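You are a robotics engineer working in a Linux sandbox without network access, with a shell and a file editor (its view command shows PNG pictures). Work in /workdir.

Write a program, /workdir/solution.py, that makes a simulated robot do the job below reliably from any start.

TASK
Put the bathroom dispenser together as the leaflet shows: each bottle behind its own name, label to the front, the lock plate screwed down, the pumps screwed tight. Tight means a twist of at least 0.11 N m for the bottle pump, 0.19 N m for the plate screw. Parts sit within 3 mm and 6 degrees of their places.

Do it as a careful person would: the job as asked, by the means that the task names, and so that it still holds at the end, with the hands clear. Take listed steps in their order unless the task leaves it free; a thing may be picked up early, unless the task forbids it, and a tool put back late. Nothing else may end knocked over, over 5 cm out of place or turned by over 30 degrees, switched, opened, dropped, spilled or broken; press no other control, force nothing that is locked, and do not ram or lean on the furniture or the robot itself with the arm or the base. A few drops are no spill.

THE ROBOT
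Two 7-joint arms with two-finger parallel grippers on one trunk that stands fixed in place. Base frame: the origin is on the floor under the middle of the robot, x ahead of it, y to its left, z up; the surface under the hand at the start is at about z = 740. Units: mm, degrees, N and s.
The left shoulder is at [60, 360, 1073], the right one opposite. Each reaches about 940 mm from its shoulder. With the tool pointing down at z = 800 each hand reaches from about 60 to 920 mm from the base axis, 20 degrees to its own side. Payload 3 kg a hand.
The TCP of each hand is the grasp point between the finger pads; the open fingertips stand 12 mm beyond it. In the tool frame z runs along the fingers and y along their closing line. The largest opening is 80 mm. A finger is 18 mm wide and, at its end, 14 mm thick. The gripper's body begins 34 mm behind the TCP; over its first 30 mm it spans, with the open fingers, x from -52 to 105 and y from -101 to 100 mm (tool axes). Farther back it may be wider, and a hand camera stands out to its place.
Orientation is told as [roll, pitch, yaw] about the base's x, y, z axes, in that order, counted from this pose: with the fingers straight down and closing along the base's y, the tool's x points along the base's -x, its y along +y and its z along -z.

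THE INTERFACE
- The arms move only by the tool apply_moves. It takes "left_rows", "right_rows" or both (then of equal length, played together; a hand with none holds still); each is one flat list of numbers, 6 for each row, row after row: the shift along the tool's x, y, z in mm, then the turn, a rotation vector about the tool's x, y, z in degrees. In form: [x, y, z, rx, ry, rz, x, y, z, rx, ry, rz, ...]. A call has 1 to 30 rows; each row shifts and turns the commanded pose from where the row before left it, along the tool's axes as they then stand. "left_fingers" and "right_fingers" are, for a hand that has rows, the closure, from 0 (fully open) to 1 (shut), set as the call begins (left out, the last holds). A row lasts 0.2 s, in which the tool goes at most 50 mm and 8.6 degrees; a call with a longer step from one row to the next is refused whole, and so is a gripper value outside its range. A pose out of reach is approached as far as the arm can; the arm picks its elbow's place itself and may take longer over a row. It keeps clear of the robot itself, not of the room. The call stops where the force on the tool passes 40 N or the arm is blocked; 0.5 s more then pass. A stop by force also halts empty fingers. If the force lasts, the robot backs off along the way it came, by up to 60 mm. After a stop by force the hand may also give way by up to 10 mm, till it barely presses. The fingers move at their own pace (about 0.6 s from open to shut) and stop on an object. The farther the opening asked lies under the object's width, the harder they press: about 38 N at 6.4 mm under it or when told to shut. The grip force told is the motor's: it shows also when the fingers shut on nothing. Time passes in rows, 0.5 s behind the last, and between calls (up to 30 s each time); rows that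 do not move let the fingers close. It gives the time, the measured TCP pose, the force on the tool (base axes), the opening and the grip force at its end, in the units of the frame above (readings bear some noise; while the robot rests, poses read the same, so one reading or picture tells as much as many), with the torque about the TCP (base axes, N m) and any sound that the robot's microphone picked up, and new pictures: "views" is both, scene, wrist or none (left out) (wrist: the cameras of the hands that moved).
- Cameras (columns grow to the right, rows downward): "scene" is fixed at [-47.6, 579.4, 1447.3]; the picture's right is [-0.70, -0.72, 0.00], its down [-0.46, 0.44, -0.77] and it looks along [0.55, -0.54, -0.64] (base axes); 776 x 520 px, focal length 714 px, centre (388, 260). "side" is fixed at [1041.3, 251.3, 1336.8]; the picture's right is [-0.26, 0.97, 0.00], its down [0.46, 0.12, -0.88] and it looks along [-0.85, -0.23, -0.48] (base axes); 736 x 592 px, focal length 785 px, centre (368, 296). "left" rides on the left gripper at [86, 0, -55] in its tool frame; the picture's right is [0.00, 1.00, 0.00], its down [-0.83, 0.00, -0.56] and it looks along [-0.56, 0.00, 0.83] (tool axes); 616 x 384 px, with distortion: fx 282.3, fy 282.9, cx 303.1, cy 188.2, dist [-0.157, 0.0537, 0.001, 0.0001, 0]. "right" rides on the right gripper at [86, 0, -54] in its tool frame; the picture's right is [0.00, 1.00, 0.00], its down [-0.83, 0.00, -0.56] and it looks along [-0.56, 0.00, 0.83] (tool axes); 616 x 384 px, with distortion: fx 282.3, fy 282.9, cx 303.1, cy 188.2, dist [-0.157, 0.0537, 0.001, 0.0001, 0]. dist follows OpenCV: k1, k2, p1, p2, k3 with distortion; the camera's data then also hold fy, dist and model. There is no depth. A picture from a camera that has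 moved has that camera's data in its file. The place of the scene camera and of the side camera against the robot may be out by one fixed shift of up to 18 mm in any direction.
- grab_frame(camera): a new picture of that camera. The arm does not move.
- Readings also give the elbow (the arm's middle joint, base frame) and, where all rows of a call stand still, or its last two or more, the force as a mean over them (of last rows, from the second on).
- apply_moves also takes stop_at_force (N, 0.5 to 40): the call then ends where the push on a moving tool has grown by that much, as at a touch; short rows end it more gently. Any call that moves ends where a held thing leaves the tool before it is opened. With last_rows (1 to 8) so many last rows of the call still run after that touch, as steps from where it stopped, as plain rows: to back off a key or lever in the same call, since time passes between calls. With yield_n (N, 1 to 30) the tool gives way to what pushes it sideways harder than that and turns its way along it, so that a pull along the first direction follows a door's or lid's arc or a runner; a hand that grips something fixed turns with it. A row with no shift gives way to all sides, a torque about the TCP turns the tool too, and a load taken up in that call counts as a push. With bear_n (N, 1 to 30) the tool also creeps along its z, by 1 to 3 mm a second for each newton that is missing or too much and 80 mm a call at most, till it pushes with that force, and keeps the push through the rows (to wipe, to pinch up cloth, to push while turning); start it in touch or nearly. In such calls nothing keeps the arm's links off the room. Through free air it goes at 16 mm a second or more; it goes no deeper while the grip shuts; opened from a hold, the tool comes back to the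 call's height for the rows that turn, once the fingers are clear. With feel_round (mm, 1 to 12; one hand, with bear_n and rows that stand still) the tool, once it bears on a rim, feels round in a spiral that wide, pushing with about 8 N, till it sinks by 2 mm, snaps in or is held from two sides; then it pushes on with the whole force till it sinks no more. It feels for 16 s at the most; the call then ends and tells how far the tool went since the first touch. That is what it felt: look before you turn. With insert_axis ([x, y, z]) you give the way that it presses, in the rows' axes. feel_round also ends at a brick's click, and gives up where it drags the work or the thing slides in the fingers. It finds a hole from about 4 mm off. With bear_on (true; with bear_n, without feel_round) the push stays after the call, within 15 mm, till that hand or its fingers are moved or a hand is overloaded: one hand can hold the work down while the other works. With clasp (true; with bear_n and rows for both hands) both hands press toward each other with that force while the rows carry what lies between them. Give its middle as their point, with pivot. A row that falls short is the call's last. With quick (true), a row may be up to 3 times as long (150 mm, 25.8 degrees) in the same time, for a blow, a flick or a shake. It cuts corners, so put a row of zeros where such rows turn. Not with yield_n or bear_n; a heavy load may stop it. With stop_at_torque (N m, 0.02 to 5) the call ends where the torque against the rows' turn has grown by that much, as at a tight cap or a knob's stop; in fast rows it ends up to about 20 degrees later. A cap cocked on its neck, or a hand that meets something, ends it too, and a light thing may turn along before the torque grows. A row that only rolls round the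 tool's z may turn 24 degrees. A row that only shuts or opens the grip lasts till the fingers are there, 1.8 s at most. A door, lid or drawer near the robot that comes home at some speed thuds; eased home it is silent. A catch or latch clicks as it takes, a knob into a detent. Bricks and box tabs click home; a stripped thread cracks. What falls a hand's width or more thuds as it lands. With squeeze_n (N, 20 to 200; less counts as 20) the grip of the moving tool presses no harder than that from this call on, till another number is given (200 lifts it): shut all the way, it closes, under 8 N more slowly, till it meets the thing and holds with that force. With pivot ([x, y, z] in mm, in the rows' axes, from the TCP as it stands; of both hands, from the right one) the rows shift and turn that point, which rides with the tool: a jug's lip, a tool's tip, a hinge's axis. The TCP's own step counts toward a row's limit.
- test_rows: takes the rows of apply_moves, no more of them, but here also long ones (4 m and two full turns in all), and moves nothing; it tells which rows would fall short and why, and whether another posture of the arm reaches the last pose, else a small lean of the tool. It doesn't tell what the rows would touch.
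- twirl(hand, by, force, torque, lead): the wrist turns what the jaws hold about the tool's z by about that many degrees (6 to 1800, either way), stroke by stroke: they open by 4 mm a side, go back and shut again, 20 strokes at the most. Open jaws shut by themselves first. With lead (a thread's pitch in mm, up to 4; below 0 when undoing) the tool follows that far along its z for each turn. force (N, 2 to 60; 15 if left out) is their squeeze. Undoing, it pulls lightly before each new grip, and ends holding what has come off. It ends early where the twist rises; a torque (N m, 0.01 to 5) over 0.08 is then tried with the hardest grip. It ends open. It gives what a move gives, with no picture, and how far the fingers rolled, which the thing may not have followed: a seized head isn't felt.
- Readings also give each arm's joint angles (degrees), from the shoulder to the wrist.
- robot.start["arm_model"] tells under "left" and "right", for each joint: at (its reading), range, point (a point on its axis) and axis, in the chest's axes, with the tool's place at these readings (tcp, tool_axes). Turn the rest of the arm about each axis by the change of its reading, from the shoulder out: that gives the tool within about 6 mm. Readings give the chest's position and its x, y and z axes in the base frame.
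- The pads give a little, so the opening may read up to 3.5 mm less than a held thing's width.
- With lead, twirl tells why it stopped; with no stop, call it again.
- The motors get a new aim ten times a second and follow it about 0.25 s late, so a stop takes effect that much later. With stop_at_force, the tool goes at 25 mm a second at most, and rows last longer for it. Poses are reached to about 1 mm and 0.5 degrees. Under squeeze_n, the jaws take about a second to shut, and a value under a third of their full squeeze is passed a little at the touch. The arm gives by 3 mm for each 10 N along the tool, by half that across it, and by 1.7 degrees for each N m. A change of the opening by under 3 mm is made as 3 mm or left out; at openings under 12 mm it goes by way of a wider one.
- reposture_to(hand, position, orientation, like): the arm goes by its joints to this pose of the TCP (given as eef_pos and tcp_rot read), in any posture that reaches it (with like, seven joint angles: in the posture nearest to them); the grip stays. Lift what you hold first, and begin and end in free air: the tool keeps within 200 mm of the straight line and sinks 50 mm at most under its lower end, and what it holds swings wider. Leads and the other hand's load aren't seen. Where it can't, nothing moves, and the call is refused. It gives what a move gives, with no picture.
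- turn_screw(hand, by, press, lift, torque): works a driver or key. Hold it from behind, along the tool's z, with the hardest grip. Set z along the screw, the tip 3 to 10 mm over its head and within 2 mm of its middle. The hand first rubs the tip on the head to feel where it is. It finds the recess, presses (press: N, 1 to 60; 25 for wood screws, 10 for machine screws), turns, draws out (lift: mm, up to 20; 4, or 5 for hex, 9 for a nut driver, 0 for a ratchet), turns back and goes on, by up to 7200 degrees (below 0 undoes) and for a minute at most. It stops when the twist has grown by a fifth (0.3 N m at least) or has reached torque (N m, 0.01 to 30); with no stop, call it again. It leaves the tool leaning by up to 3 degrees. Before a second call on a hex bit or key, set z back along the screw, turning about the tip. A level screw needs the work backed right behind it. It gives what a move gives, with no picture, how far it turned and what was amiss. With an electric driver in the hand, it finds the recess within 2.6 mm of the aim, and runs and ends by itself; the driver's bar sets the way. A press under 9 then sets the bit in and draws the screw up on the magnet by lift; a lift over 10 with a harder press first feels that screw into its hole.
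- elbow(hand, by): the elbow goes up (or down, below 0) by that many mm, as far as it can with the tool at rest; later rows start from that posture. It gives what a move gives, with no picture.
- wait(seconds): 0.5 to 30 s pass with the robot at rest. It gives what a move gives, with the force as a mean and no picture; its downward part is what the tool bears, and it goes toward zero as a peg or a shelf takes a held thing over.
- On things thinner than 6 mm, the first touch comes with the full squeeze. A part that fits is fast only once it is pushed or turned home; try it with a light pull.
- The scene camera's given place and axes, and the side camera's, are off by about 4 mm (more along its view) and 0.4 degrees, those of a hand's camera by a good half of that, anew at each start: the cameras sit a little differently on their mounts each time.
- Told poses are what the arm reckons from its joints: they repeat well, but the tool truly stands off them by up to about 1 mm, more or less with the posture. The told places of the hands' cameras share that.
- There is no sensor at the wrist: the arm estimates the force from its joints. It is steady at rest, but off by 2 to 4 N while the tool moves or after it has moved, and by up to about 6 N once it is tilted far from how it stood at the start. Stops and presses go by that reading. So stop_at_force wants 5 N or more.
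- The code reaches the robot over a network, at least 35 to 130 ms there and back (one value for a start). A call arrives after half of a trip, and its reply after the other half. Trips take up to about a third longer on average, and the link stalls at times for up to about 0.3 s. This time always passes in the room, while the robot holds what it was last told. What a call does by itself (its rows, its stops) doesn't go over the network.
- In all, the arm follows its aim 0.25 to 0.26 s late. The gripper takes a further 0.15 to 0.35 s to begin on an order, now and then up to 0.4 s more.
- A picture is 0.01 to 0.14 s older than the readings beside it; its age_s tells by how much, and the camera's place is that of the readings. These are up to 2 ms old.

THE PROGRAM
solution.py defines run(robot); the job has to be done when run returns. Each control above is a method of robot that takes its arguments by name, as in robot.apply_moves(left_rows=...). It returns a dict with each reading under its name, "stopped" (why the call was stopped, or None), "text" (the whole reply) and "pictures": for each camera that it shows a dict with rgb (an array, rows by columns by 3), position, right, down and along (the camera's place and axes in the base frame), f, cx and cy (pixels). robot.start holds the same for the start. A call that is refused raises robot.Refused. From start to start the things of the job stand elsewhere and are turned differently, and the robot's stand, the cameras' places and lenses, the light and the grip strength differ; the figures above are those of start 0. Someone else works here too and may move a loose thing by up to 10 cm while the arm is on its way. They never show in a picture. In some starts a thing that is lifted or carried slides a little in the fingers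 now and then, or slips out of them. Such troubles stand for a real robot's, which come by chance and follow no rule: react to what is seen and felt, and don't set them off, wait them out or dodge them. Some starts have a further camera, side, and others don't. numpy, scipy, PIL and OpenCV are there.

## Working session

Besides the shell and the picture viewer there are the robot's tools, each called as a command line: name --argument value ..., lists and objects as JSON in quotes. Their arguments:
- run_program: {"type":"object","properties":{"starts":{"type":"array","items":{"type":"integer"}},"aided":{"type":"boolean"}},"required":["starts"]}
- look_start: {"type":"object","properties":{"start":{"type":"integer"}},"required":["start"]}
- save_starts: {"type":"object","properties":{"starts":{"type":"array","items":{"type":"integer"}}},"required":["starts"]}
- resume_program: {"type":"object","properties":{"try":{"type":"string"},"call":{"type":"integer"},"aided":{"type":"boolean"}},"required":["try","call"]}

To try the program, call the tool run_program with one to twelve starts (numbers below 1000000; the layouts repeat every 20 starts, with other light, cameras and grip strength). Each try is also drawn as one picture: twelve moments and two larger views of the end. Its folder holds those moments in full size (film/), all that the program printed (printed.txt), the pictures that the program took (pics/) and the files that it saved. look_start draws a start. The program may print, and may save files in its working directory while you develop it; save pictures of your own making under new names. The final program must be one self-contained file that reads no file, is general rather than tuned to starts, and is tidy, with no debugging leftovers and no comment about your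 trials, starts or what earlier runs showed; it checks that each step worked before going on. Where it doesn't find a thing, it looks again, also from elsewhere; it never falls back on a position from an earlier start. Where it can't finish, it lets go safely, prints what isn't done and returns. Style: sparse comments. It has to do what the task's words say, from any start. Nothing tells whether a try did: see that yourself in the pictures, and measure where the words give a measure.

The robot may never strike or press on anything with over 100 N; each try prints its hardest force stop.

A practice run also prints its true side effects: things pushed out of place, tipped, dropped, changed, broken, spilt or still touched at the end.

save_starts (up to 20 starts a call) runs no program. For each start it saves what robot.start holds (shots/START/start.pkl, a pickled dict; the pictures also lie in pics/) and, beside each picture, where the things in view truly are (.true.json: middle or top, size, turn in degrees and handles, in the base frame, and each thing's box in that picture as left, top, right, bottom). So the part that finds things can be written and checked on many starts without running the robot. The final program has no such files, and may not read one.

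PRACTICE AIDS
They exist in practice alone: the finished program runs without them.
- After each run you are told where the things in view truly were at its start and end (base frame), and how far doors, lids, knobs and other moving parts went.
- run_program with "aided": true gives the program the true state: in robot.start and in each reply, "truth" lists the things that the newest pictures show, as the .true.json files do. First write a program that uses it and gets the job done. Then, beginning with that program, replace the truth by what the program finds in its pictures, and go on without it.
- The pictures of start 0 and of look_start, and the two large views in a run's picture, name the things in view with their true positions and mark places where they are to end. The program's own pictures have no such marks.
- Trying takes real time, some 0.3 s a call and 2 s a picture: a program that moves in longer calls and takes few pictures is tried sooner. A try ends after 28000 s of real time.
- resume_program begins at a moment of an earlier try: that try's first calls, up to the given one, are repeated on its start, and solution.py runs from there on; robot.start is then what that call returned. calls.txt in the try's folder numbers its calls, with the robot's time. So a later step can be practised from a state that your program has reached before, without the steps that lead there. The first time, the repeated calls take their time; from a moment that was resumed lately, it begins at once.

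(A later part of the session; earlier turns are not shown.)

```bash
cd /workdir; L=runs/044_start37/log.txt; n=$(grep -n "===== put in the left screw" $L | head -1 | cut -d: -f1); sed -n $n,$((n+125))p $L | grep -v -E "# (find|spot|withdraw|fetch|hover|start_)" | cut -c1-168
```

```text
 744 ===== put in the left screw call 304
 744   plan screw ('0.00', 'left', 'yaw -84 z4 lean-0 open20') 0.0s
 753  view 88 left [471.9 189.2 929.2] [0.1, 0.0, -30.0] q [ 48  -4 -26 147  -3  37  -5] elb [ 121  346 1394]
 753   area screw      m0.96 v88 [488.1 185.3 754.6] yaw 101 tilt 78 | err  -0.4  -0.4  -0.1 tyaw -44 tilt 78
 753   plan screw ('1.58', 'left', 'yaw -79 z4 lean-0 open20') 0.1s
 753 # pick screw  call 308
 758  view 89 left [487.5 187.4 931. ] [-0.1, 12.1, -79.2] q [ 48   1 -24 139 -12  48 -46] elb [ 140  320 1387]
 758   area screw      m0.98 v89 [488.1 185.3 754.6] yaw 101 tilt 78 | err  -0.4  -0.4  -0.1 tyaw -44 tilt 78
 760  view 90 left [488.5 187.1 783. ] [0.2, 11.8, -79.0] q [ 48  24 -22 139  -2  26 -50] elb [ 217  234 1330]
 760   area screw      m0.74 v90 [488.1 184.8 754.6] yaw 101 tilt 78 | err  -0.4  -0.9  -0.1 tyaw -44 tilt 78
 764   settle -> None l [487.5 185.9 783.2] [0.2, 11.8, -79.0] F [0.8, -0.3, 0.6] Tz 0.15 w 19.9
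 765    >> stopped in row 4 (left hand): the force on the tool passed its limit at 40 N (the readings are from after the stop); the commanded
 765   sink -> True l [487.6 186.7 764. ] [-0.1, 12.2, -79.1] F [-0.3, -2.4, 1.9] Tz 0.15 w 19.9
 767   close_on -> None l [487.6 186.7 764. ] [-0.1, 12.2, -79.1] F [-0.2, -2.4, 1.8] Tz 0.16 w 7.9
 776  view 91 left [663.3 129.8 978.8] [100.0, 90.0, -169.5] q [ 22  35 -23 108 101  98  40] elb [ 298  297 1288]
 776   fit screw      m0.69 v91 [663.4 122.5 974.9] yaw -89.5 tilt 0.0 d [-0.   1.5 -0. ] 0.0 HELD | err   0.4   1.5  -2.1 tyaw 167 tilt 2
 776   fit screw      m0.85 v91 [663.4 120.8 972.1] yaw -89.5 tilt 3.9 d [ 0.  -0.2 -2.8] 3.9 HELD | err   0.4  -0.8  -4.8 tyaw 167 tilt 2
 776   fit lock plate m0.95 v91 [662.    2.  871.4] yaw 1.0 tilt 0.0 d [-2.6  2.1  0. ] 0.4  | err  -0.0   1.0  -1.1 tyaw 1 tilt 0
 781   settle -> None l [660.1 131.9 904.1] [-1.5, 86.1, 89.6] F [-4.5, 0.4, 5.1] Tz 0.62 w 7.9
 782  view 92 left [660.1 132.  904.1] [-1.4, 86.2, 89.7] q [ 23  42 -23 107 102  96  35] elb [ 320  286 1256]
 782   fit screw      m0.70 v92 [660.3 123.4 896.9] yaw -88.9 tilt 0.1 d [ 0. -0. -0.] 0.0 HELD | err   0.3  -0.6  -5.1 tyaw 167 tilt 6
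 782   fit screw      m0.84 v92 [660.3 122.7 896. ] yaw -88.9 tilt 3.1 d [ 0.  -0.8 -0.9] 3.2 HELD | err   0.3  -0.9  -6.0 tyaw 167 tilt 6
 782   fit lock plate m0.92 v92 [662.    2.  871.4] yaw 1.1 tilt 0.0 d [ 0. -0.  0.] 0.1  | err  -0.0   1.0  -1.1 tyaw 1 tilt 0
 783   settle -> None l [659.7 134.  905.3] [-10.5, 89.0, 80.6] F [-4.7, 1.7, 6.6] Tz 0.87 w 7.9
 787    >> stopped in row 10 (left hand): the force on the tool changed by as much as was asked; the commanded pose now lies on the row's lin
 787   sink -> True l [650.3 133.5 895.8] [15.4, 89.2, 106.6] F [-4.0, 1.1, 7.2] Tz 0.8 w 7.9
 787   lower -> -4.2 l [650.3 133.5 895.8] [15.4, 89.2, 106.6] F [-4.0, 1.1, 7.2] Tz 0.8 w 7.9
 789   settle -> None l [659.3 133.5 900.3] [13.8, 89.2, 104.9] F [-4.0, 1.4, 4.9] Tz 0.68 w 7.9
 789  view 93 left [659.3 133.6 900.3] [13.3, 89.2, 104.4] q [ 20  44 -21 106 102  98  34] elb [ 327  292 1249]
 789   fit screw      m0.74 v93 [659.5 126.6 896.8] yaw -88.9 tilt 0.2 d [-0.   2.8 -0.1] 0.0 HELD | err   0.4   1.6  -1.2 tyaw 167 tilt 3
 789   fit screw hole m0.50 v93 [660.6 123.2 876.4] yaw 0.0 tilt 0.0 d [ 1.  -0.8  0. ] 0.0  | err   1.6  -1.8 -14.1 tyaw 167 tilt 3
 790   settle -> None l [660.4 130.1 900.5] [-22.4, 89.2, 68.7] F [-4.0, 1.8, 4.7] Tz 0.69 w 7.9
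 791  view 94 left [660.4 130.  900.7] [-22.4, 89.2, 68.7] q [ 21  44 -21 106 103  98  34] elb [ 327  291 1248]
 791   fit screw      m0.71 v94 [660.5 123.4 897.2] yaw -88.9 tilt 0.3 d [-0.1  0.4 -0. ] 0.0 HELD | err  -0.4   2.4  -0.8 tyaw 167 tilt 3
 791   fit screw      m0.84 v94 [660.6 122.2 895.9] yaw -88.9 tilt 1.1 d [-0.  -0.8 -1.3] 1.0 HELD | err  -0.4   1.3  -2.1 tyaw 167 tilt 3
 791   fit screw hole m0.60 v94 [659.9 123.6 876.4] yaw 0.0 tilt 0.0 d [-0.7  0.4  0. ] 0.0  | err  -1.1   2.6 -14.1 tyaw 167 tilt 3
 794   settle -> None l [659.5 131.6 901.6] [168.4, 89.5, -100.5] F [-3.2, 1.6, 4.4] Tz 0.56 w 7.9
 797    >> stopped in row 11 (left hand): the force on the tool changed by as much as was asked; the commanded pose now lies on the row's lin
 797   sink -> True l [660.1 131.4 890.3] [-179.5, 89.5, -88.5] F [-4.0, 2.2, 5.4] Tz 0.74 w 7.9
 797   lower -> 0.3 l [660.1 131.4 890.3] [-179.5, 89.5, -88.5] F [-4.0, 2.2, 5.4] Tz 0.74 w 7.9
 800 ===== put in the left screw call 343
 800   plan screw ('0.02', 'left', 'yaw -89') 0.1s
 805  view 95 left [696.1 142.8 999.8] [0.1, 17.8, 30.1] q [ 41  39 -37  78  33  86  31] elb [ 281  231 1276]
 805   fit screw      m0.53 v95 [661.8 124.5 885.7] yaw -89.0 tilt 0.2 d [ 1.5  1.  -0. ] 0.0  | err  -4.2   0.5  -3.3 tyaw -84 tilt 78
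 805   plan screw ('0.17', 'left', 'yaw -89') 0.4s
 805 # pick screw  call 345
 810  view 96 left [661.9 124.4 929.7] [0.3, -0.2, -89.0] q [ 42  28 -22 104  13  50 -76] elb [ 241  242 1318]
 810   fit screw      m0.38 v96 [661.3 124.2 885.7] yaw -89.0 tilt 0.2 d [-0.4 -0.4 -0. ] 0.0  | err  -4.7   0.1  -3.3 tyaw -84 tilt 78
 810   fit screw      m0.46 v96 [663.2 127.4 885.7] yaw -89.0 tilt 0.2 d [ 1.4  2.9 -0. ] 0.0  | err  -2.8   3.4  -3.3 tyaw -84 tilt 78
 812  view 97 left [663.  127.5 909.8] [0.1, -0.1, -89.0] q [ 41  29 -22 105  14  48 -77] elb [ 248  239 1311]
 812   fit screw      m0.55 v97 [664.  126.6 885.7] yaw -89.0 tilt 0.2 d [ 0.8 -0.8 -0. ] 0.0  | err  -2.0   2.6  -3.3 tyaw -84 tilt 78
 812   settle -> None l [663.8 126.8 909.9] [0.1, -0.1, -89.0] F [0.7, 1.2, 0.4] Tz 0.19 w 19.9
 814   sink -> False l [664.1 126.8 894.8] [0.1, -0.1, -89.0] F [1.7, 1.5, 1.3] Tz 0.2 w 19.9
 815   close_on -> None l [663.8 126.9 894.8] [-0.1, -0.1, -89.0] F [1.8, 0.3, 0.7] Tz 0.04 w 7.8
 819  view 98 left [660.3 123.9 942.8] [-0.1, -0.1, -89.0] q [ 42  26 -24 104  13  52 -76] elb [ 236  243 1322]
 819   fit screw      m0.32 v98 [660.3 125.3 933.6] yaw -89.0 tilt 0.1 d [ 0.   1.6 -0. ] 0.0 HELD | err  -0.7   4.3  -3.4 tyaw -87 tilt 78
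 819   fit screw      m0.38 v98 [660.3 125.6 933.8] yaw -89.0 tilt 3.0 d [0.  1.8 0.1] 3.1 HELD | err  -0.7   5.0  -3.2 tyaw -87 tilt 78
 819   fit screw      m0.41 v98 [660.3 125.5 933.8] yaw -89.0 tilt 3.1 d [0.  1.8 0.1] 3.2 HELD | err  -0.7   5.0  -3.2 tyaw -87 tilt 78
 819 PRINT Could not put in the left screw: the screw is not where it was.
 827  view 99 left [660.1 123.9 972.7] [-0.1, -0.1, -89.0] q [ 43  24 -24 103  12  56 -75] elb [ 228  250 1331]
 827   fit screw      m0.36 v99 [660.1 125.  963.5] yaw -89.0 tilt 0.1 d [ 0.   1.2 -0. ] 0.0 HELD | err   0.1   3.9  -3.5 tyaw -87 tilt 77
 827   fit screw      m0.42 v99 [660.2 123.7 962.7] yaw -89.0 tilt 0.6 d [ 0.1 -0.  -0.9] 0.7 HELD | err   0.2   2.8  -4.3 tyaw -87 tilt 77
 827   fit screw      m0.67 v99 [660.3 117.6 963.8] yaw -89.0 tilt 0.1 d [ 0.2 -6.1  0.2] 0.0 HELD | err   0.3  -3.4  -3.2 tyaw -87 tilt 77
 827   fit screw      m0.71 v99 [660.3 122.  967. ] yaw -89.0 tilt 2.4 d [ 0.2 -1.8  3.4] 2.5 HELD | err   0.3   1.3  -0.0 tyaw -87 tilt 77
 835  view 100 right [586.5 -47.7 964.6] [-0.2, -14.0, 30.1] q [ 22  13   9 123  -4  30   4] elb [ 194 -292 1363]
 835   fit holder     m0.91 v100 [664.2  -0.6 749.4] yaw 0.2 tilt 0.0 d [ 1.2 -0.4  0. ] 0.1  | err   0.2  -0.6   1.4 tyaw 0 tilt 0
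 835 ===== put in the left screw call 366
 844  view 101 left [660.1 129.9 943.3] [0.1, 0.0, -88.4] q [ 42  26 -24 105  13  52 -76] elb [ 235  245 1324]
 844   fit screw      m0.62 v101 [660.5 124.3 934.4] yaw -88.4 tilt 0.1 d [0.1 0.7 0. ] 0.0 HELD | err   0.5  -2.7  -3.6 tyaw -87 tilt 77
 844   fit screw      m0.64 v101 [660.5 124.7 934.8] yaw -88.4 tilt 1.2 d [0.1 1.  0.4] 1.2 HELD | err   0.5  -2.1  -3.2 tyaw -87 tilt 77
 847   settle -> None l [660.3 128.8 906.2] [0.0, 0.1, -88.7] F [1.4, 2.5, 0.8] Tz 0.12 w 7.8
 848  view 102 left [660.3 128.8 906.2] [0.0, 0.1, -88.7] q [ 41  29 -22 105  14  48 -77] elb [ 247  237 1311]
 848   fit screw      m0.73 v102 [660.7 120.1 897.4] yaw -88.7 tilt 0.1 d [ 0.1 -3.1  0.2] 0.0 HELD | err  -0.3  -5.9  -3.6 tyaw -87 tilt 78
 848   settle -> None l [660.2 132.  906. ] [-0.1, 0.1, -88.7] F [0.5, 1.2, 0.5] Tz 0.0 w 7.8
 849  view 103 left [660.3 131.8 906.2] [0.0, 0.1, -88.7] q [ 41  29 -22 106  14  48 -77] elb [ 247  238 1311]
 849   fit screw      m0.59 v103 [660.7 123.2 897.5] yaw -88.7 tilt 0.1 d [-0.   0.1  0. ] 0.0 HELD | err   0.7  -5.8  -3.5 tyaw -87 tilt 78
 849   fit screw      m0.69 v103 [660.7 125.6 900. ] yaw -88.7 tilt 2.3 d [-0.1  2.5  2.6] 2.4 HELD | err   0.7  -3.7  -1.0 tyaw -87 tilt 78
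 849   fit screw hole m1.00 v103 [660.8 122.2 876.4] yaw 0.0 tilt 0.0 d [ 0. -1.  0.] 0.0  | err   0.8  -6.8 -17.1 tyaw -87 tilt 78
 853   settle -> None l [661.  130.9 906.3] [0.0, 0.1, -88.7] F [1.5, 2.2, 0.6] Tz 0.15 w 7.8
 854  view 104 left [661.  130.9 906.3] [0.0, 0.1, -88.7] q [ 41  29 -22 105  14  48 -77] elb [ 247  238 1311]
 854   fit screw      m0.80 v104 [661.4 121.8 897.7] yaw -88.7 tilt 0.1 d [ 0.  -0.5  0.1] 0.0 HELD | err   0.4  -6.2  -3.3 tyaw -87 tilt 78
 854   fit screw hole m0.81 v104 [660.7 122.6 876.4] yaw 0.0 tilt 0.0 d [-0.1  0.4  0. ] 0.0  | err  -0.3  -5.4 -17.1 tyaw -87 tilt 78
 857   settle -> None l [659.9 131.8 906.4] [0.0, -0.4, -88.7] F [2.1, 2.1, 1.0] Tz 0.02 w 7.8
 860    >> stopped in row 13 (left hand): the force on the tool changed by as much as was asked; the commanded pose now lies on the row's lin
 860   sink -> True l [660.6 131.6 893.1] [0.0, 0.1, -88.7] F [2.9, 2.4, 1.8] Tz 0.07 w 7.8
 860   lower -> -0.9 l [660.6 131.6 893.1] [0.0, 0.1, -88.7] F [2.9, 2.4, 1.8] Tz 0.07 w 7.8
 862 pressed l [660.6 131.6 893.1] [0.0, 0.0, -88.7] F [2.4, 2.6, 4.0] Tz 0.07 w 7.8
 893    >> heard: thud
 893    >> fingers rolled: 330.0
 893    >> strokes: 3
 893    >> stopped: the grip shut on nothing
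 893 twirled l [658.8 129.2 891. ] [-0.4, 0.0, -59.3] F [1.1, 0.9, 2.2] Tz 0.35 w 0.0
 893 PRINT Could not put in the left screw: the screw does not stay in its hole.
 908  view 105 left [611.3  24.4 931.1] [-0.1, -14.0, -30.0] q [ 37  21  -5 117   3  28  -1] elb [ 217  253 1338]
 908   fit holder     m0.98 v105 [664.1   0.7 749.4] yaw 0.2 tilt 0.0 d [-0.1  1.3  0. ] 0.1  | err   0.1   0.7   1.4 tyaw 0 tilt 0
 908 ===== put in the left screw call 400
 908   plan screw ('0.62', 'left', 'yaw -89') 0.1s
 911  view 106 left [695.5 102.1 999.3] [0.4, 17.8, -30.2] q [28 42 -8 64  2 91 -9] elb [ 307  243 1252]
 911   fit screw      m0.19 v106 [661.9 122.8 884.5] yaw -88.6 tilt 0.1 d [ 1.1 -1.  -0. ] 0.0  | err  -1.1 -31.1 123.5 tyaw -5 tilt 78
 911   fit screw      m0.32 v106 [657.6 125.5 884.5] yaw -88.6 tilt 0.1 d [-3.2  1.6 -0. ] 0.0  | err  -5.4 -28.5 123.5 tyaw -5 tilt 78
 917  view 107 left [ 689.8  123.3 1002.8] [0.1, -14.2, 179.9] q [   7   36   18   77   -5   82 -157] elb [ 304  307 1284]
 917   fit screw      m0.15 v107 [658.6 123.1 884.5] yaw -88.6 tilt 0.1 d [-2.2 -0.7 -0. ] 0.0  | err  -4.4 -30.9 123.5 tyaw -5 tilt 78
 917   fit screw      m0.34 v107 [667.1 124.  884.5] yaw -88.6 tilt 0.1 d [ 6.3  0.1 -0. ] 0.0  | err   4.1 -30.0 123.5 tyaw -5 tilt 78
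 921  view 108 left [659.8 156.1 964.8] [0.1, 0.1, -89.9] q [ 15  21   4 106  -2  53 -70] elb [ 242  305 1339]
 924  view 109 left [581.5 123.3 950.4] [0.0, -14.0, 0.1] q [ 32   9  -7 131 -10  28  34] elb [ 176  300 1372]
 929  view 110 left [662.1 154.8 963.8] [0.2, 18.0, 89.8] q [ 27  20 -13 109  29  50  86] elb [ 234  292 1341]
 929   fit screw      m0.00 v108,109,110 [482.4  86.8 769.4] yaw -0.0 tilt 0.0 d [3.6 0.8 0. ] 0.0  | err -180.6 -67.2   8.4 tyaw -5 tilt 78
```

```bash
cd /workdir; wc -l dev/src/*.py dev/e14.py; cat dev/mk.sh; cat dev/res.sh; cat dev/e14.py; cat dev/src/a_head.py
```

```text
   108 dev/src/a_head.py
   195 dev/src/b_arm.py
   353 dev/src/c_shapes.py
   337 dev/src/d_vision.py
   144 dev/src/dbg.py
   451 dev/src/e_hands.py
   232 dev/src/f_finder.py
   656 dev/src/g_job.py
     8 dev/e14.py
  2484 total
#!/bin/bash
# builds solution.py: sources, then the given extra files
cd /workdir; cat dev/src/[a-z]_*.py "$@" > solution.py; python3 -m py_compile solution.py && wc -l solution.py
#!/bin/bash
# res.sh RUN CALL [extra.py]: builds solution.py to resume from a checkpoint
cd /workdir; echo "STATE = '$(base64 -w0 runs/$1/state$(printf %03d $2).pkl)'" > /tmp/state.py; dev/mk.sh dev/src/dbg.py /tmp/state.py ${3:-dev/e14.py}
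def run(robot):
    job = make_job(robot)
    try:
        job.assemble()
    except Exception:
        log(traceback.format_exc()); _print(traceback.format_exc()[-200:])
    left = [name for name, _ in job.pending()]
    if left: print("Not done:", left[0], len(left)); job.give_up()
"""Assembles the bathroom dispenser with two arms, guided by the hand cameras.

Lengths are in mm, angles in degrees. A pose is a pair (position, rotation matrix).
"""
import itertools
from collections import Counter, namedtuple
from contextlib import suppress
from functools import cached_property, lru_cache, partial

import cv2
import numpy as np
from scipy.spatial import ConvexHull
from scipy.spatial.transform import Rotation

X, Y, Z = np.eye(3)
DOWN = np.diag([-1.0, 1.0, -1.0])
STILL = [0.0] * 6


class Trouble(Exception):
    """A step did not go as planned."""


def vec(*values):
    return np.array(values, float)


def norm(v):
    return float(np.linalg.norm(v))


def unit(v):
    return v / np.linalg.norm(v, axis=-1, keepdims=True)


def wrap(angle, period=360.0):
    return (angle + period / 2) % period - period / 2


def spin(rotvec):
    return Rotation.from_rotvec(rotvec, degrees=True).as_matrix()


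def rotvec_of(R):
    return Rotation.from_matrix(R).as_rotvec(degrees=True)


def heading(v):
    return float(np.degrees(np.arctan2(v[1], v[0])))


def at_height(p, z):
    return vec(p[0], p[1], z)


def swing_between(a, b):
    """Rotation vector of the least turn that takes direction a to b."""
    axis = np.cross(a, b)
    return axis / max(norm(axis), 1e-9) * np.degrees(np.arctan2(norm(axis), a @ b))


def pointing(yaw, pitch=0.0):
    """Tool pointing down at this yaw, then tipped about its own closing line."""
    return spin(Z * yaw) @ spin(Y * pitch) @ DOWN


def swing_twist(R):
    swing = swing_between(-Z, R[:, 2])
    return swing, heading((spin(-swing) @ R @ DOWN)[:, 0])


def upright(p, yaw=0.0):
    return vec(*p), spin(Z * yaw)


def compose(a, b):
    return a[0] + a[1] @ b[0], a[1] @ b[1]


def inverse(a):
    return -a[1].T @ a[0], a[1].T


def carry(pose, points):
    return pose[0] + np.asarray(points) @ pose[1].T


def raised(pose, height):
    return pose[0] + Z * height, pose[1]


def drawn(tool, distance):
    """A tool's pose, moved up as steeply as it can without moving along its closing line."""
    p, R = tool
    return p + unit(Z - R[2, 1] * R[:, 1]) * distance, R


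def backed(pose, distance):
    return pose[0] - pose[1][:, 2] * distance, pose[1]


def lattice(xs, ys, zs):
    return np.array(list(itertools.product(*map(np.atleast_1d, (xs, ys, zs)))), float)


def ring(centre, radius, n=24):
    angle = np.arange(n) * 2 * np.pi / n
    return vec(*centre) + radius * np.column_stack([np.cos(angle), np.sin(angle), np.zeros(n)])
```

```bash
cd /workdir; cat dev/src/b_arm.py
```

```text
# ---------------------------------------------------------------- motion

WRIST_BACK = 207.0


class Chain:
    """Kinematics of one arm, for many poses at once."""
    STRETCHED = 30.0

    def __init__(self, model, chest):
        self.at = np.radians(model["at"])
        self.low, self.high = np.radians(model["range"]).T
        self.point = np.array(model["point"]) + chest
        self.axis = unit(np.array(model["axis"]))
        self.tcp = np.array(model["tcp"]) + chest
        self.tool = Rotation.from_matrix(np.array(model["tool_axes"]).T).as_matrix()

    def forward(self, q):
        R, t = np.tile(np.eye(3), (len(q), 1, 1)), np.zeros((len(q), 3))
        points, axes = [], []
        for j in range(7):
            points.append(R @ self.point[j] + t)
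            axes.append(R @ self.axis[j])
            R = R @ Rotation.from_rotvec((q[:, j] - self.at[j])[:, None] * self.axis[j]).as_matrix()
            t = points[-1] - R @ self.point[j]
        return R @ self.tcp + t, R @ self.tool, np.stack(points, 1), np.stack(axes, 1)

    def solve(self, p, R, seed, steps=30):
        """Joint angles near the seed, their least distance from a limit (-1 if none), the elbows."""
        q = np.radians(seed)
        for _ in range(steps):
            tip, tool, points, axes = self.forward(q)
            error = np.hstack([(p - tip) / 300, Rotation.from_matrix(R @ tool.transpose(0, 2, 1)).as_rotvec()])
            J = np.concatenate([np.cross(axes, tip[:, None] - points) / 300, axes], 2)
            step = (J @ np.linalg.solve(J.transpose(0, 2, 1) @ J + 1e-3 * np.eye(6), error[..., None]))[..., 0]
            step *= np.minimum(1, 0.5 / (np.abs(step).max(1, keepdims=True) + 1e-9))
            q = np.clip(q + step, self.low, self.high)
        room = np.degrees(np.minimum(q - self.low, self.high - q).min(1))
        room = np.minimum(room, np.degrees(q[:, 3]) - self.STRETCHED)
        return np.degrees(q), np.where(np.linalg.norm(error, axis=1) < 0.004, room, -1), points[:, 3]


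class Arm:
    WRIST_MID = -45.0

    def __init__(self, link, name):
        self.link, self.name = link, name
        self.side = 1 if name == "left" else -1
        self.chain = Chain(link.now["arm_model"][name], vec(*link.now["chest position"]))
        self.shoulder = self.chain.point[0]
        self.aim = self.pose
        self.aim_known = True

    def read(self, key):
        return self.link.now[f"{self.name}_{key}"]

    @property
    def pose(self):
        R = Rotation.from_euler("xyz", self.read("tcp_rot"), degrees=True).as_matrix() @ DOWN
        return vec(*self.read("eef_pos")), R

    @property
    def width(self):
        return self.read("width")

    def bearing(self, p, R):
        return heading(p - WRIST_BACK * R[:, 2] - self.shoulder)

    def wrist_angle(self, p, R, near=WRIST_MID):
        """Rough angle of the last joint at this pose, with the elbow up."""
        return near + wrap(self.side * (swing_twist(R)[1] - self.bearing(p, R)) - near)

    def yaw_for(self, p, wrist):
        return heading(p - self.shoulder) + self.side * wrist

    def seed(self, p, R):
        return [-self.side * self.bearing(p, R), 5, 0, 115, 0, 60, self.wrist_angle(p, R)]

    def room(self, poses):
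        """How far the joints stay from their limits at each pose; -1 if out of reach."""
        p, R = (np.array(v) for v in zip(*poses))
        return self.chain.solve(p, R, np.array([self.seed(*pose) for pose in poses]))[1]

    def path(self, start, goal, wrist, step, turn):
        """Poses along a straight line, turning the way that the wrist has room for."""
        (p0, R0), (p1, R1) = start, goal
        (s0, t0), (s1, t1) = swing_twist(R0), swing_twist(R1)
        twist = wrap(t1 - t0)
        if abs(twist) > 25:
            change = self.wrist_angle(p1, R1) - self.wrist_angle(p0, R0, wrist)
            change = self.side * change + wrap(self.bearing(p1, R1) - self.bearing(p0, R0))
            twist = change + wrap(twist - change)
        n = max(1, int(np.ceil(max(norm(p1 - p0) / step, norm([twist, *(s1 - s0)]) / turn))))
        while True:
            poses = [(p0 + f * (p1 - p0), spin(s0 + f * (s1 - s0)) @ pointing(t0 + f * twist)) for f in np.arange(n + 1) / n]
            if max(norm(rotvec_of(a[1].T @ b[1])) for a, b in zip(poses, poses[1:])) <= turn + 0.01:
                return poses, wrist + self.side * twist
            n += 1

    def rows(self, goals, step=45.0, turn=8.4):
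        rows, pose, wrist = [], self.aim, self.read("joint angles")[6]
        for goal in goals:
            poses, wrist = self.path(pose, goal, wrist, step, turn)
            if rows:
                rows.append(STILL)
            rows += [[*(a[1].T @ (b[0] - a[0])), *rotvec_of(a[1].T @ b[1])] for a, b in zip(poses, poses[1:])]
            pose = goal
        return rows

    def play(self, rows, opening=None, **options):
        """Runs rows and keeps track of the commanded pose. Returns why they were stopped, or None."""
        if opening is not None:
            options[f"{self.name}_fingers"] = float(np.clip(1 - opening / 80, 0, 1))
        pivot = vec(*options.get("pivot", (0, 0, 0)))
        if "pivot" in options:
            options["pivot"] = pivot.tolist()
        for i in range(0, len(rows), 30):
            batch = rows[i:i + 30]
            reply = self.link.call("apply_moves", **{f"{self.name}_rows": [float(v) for r in batch for v in r]}, **options)
            p, R = self.aim
            for row in batch:
                turned = R @ spin(row[3:])
                p, R = p + R @ (vec(*row[:3]) + pivot) - turned @ pivot, turned
            self.aim = p, R
            short = "out of reach" in reply["text"]
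            if reply["stopped"] or short or "bear_n" in options:
                self.aim, self.aim_known = self.pose, False
            if reply["stopped"] or short:
                return reply["stopped"] or "out of reach"
        return None

    def go(self, *goals, step=45.0, turn=8.4, rest=0, **options):
        """Moves through free air."""
        why = self.play(self.rows(goals, step, turn) + [STILL] * rest, **options)
        if why:
            raise Trouble(f"the {self.name} arm was stopped: {why}")
        (p, R), (true_p, true_R) = self.aim, self.pose
        share = 0.3 if self.aim_known else 1.0
        self.aim = p + share * (true_p - p), R @ spin(share * rotvec_of(R.T @ true_R))
        self.aim_known = True

    def shift(self, by, **options):
        self.go((self.aim[0] + by, self.aim[1]), **options)

    def settle(self, pose, local=(0, 0, 0), tolerance=0.45):
        """Repeats the move to a pose till this point of the tool is where it should be."""
        for _ in range(4):
            self.go(pose, step=10.0)
            error = carry(pose, local) - carry(self.pose, local)
            if norm(error[:2]) < tolerance and abs(error[2]) < 2 * tolerance:
                break

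    def sink(self, pose, force=10.0, step=5.0):
        """Moves gently to a pose. Returns whether it touched something on the way."""
        return bool(self.play(self.rows([pose], step, 2.0), stop_at_force=force))

    def grip(self, opening, squeeze=None):
        self.play([STILL], opening, **({"squeeze_n": squeeze} if squeeze else {}))
        return self.width

    def roll(self, angle, step=23.0, **options):
        n = int(np.ceil(abs(angle) / step))
        return self.play([[0, 0, 0, 0, 0, angle / n]] * n, **options)

    def press(self, force, rows=3):
        """Bears on what is under the tool. Returns the height at which it rests."""
        self.play([STILL] * rows, bear_n=force)
        return self.pose[0][2]

    def twirl(self, angle, pitch):
        self.link.call("twirl", hand=self.name, by=angle, force=20, lead=pitch)
        self.aim, self.aim_known = self.pose, False

    def unwind(self, p, R):
        """Goes to a pose in free air with the elbow up."""
        q, room, _ = self.chain.solve(p[None], R[None], np.array([self.seed(p, R)]))
        angles = Rotation.from_matrix(R @ DOWN).as_euler("xyz", degrees=True)
        self.link.call("reposture_to", hand=self.name, position=p.tolist(), orientation=angles.tolist(), like=q[0].tolist())
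        self.aim, self.aim_known = self.pose, False


class Link:
    """The robot's controls, and the latest readings."""

    def __init__(self, robot):
        self.robot, self.now = robot, robot.start

    def call(self, control, **arguments):
        try:
            self.now = getattr(self.robot, control)(**arguments)
        except self.robot.Refused as refusal:
            raise Trouble(f"{control} was refused: {refusal}")
        return self.now
```

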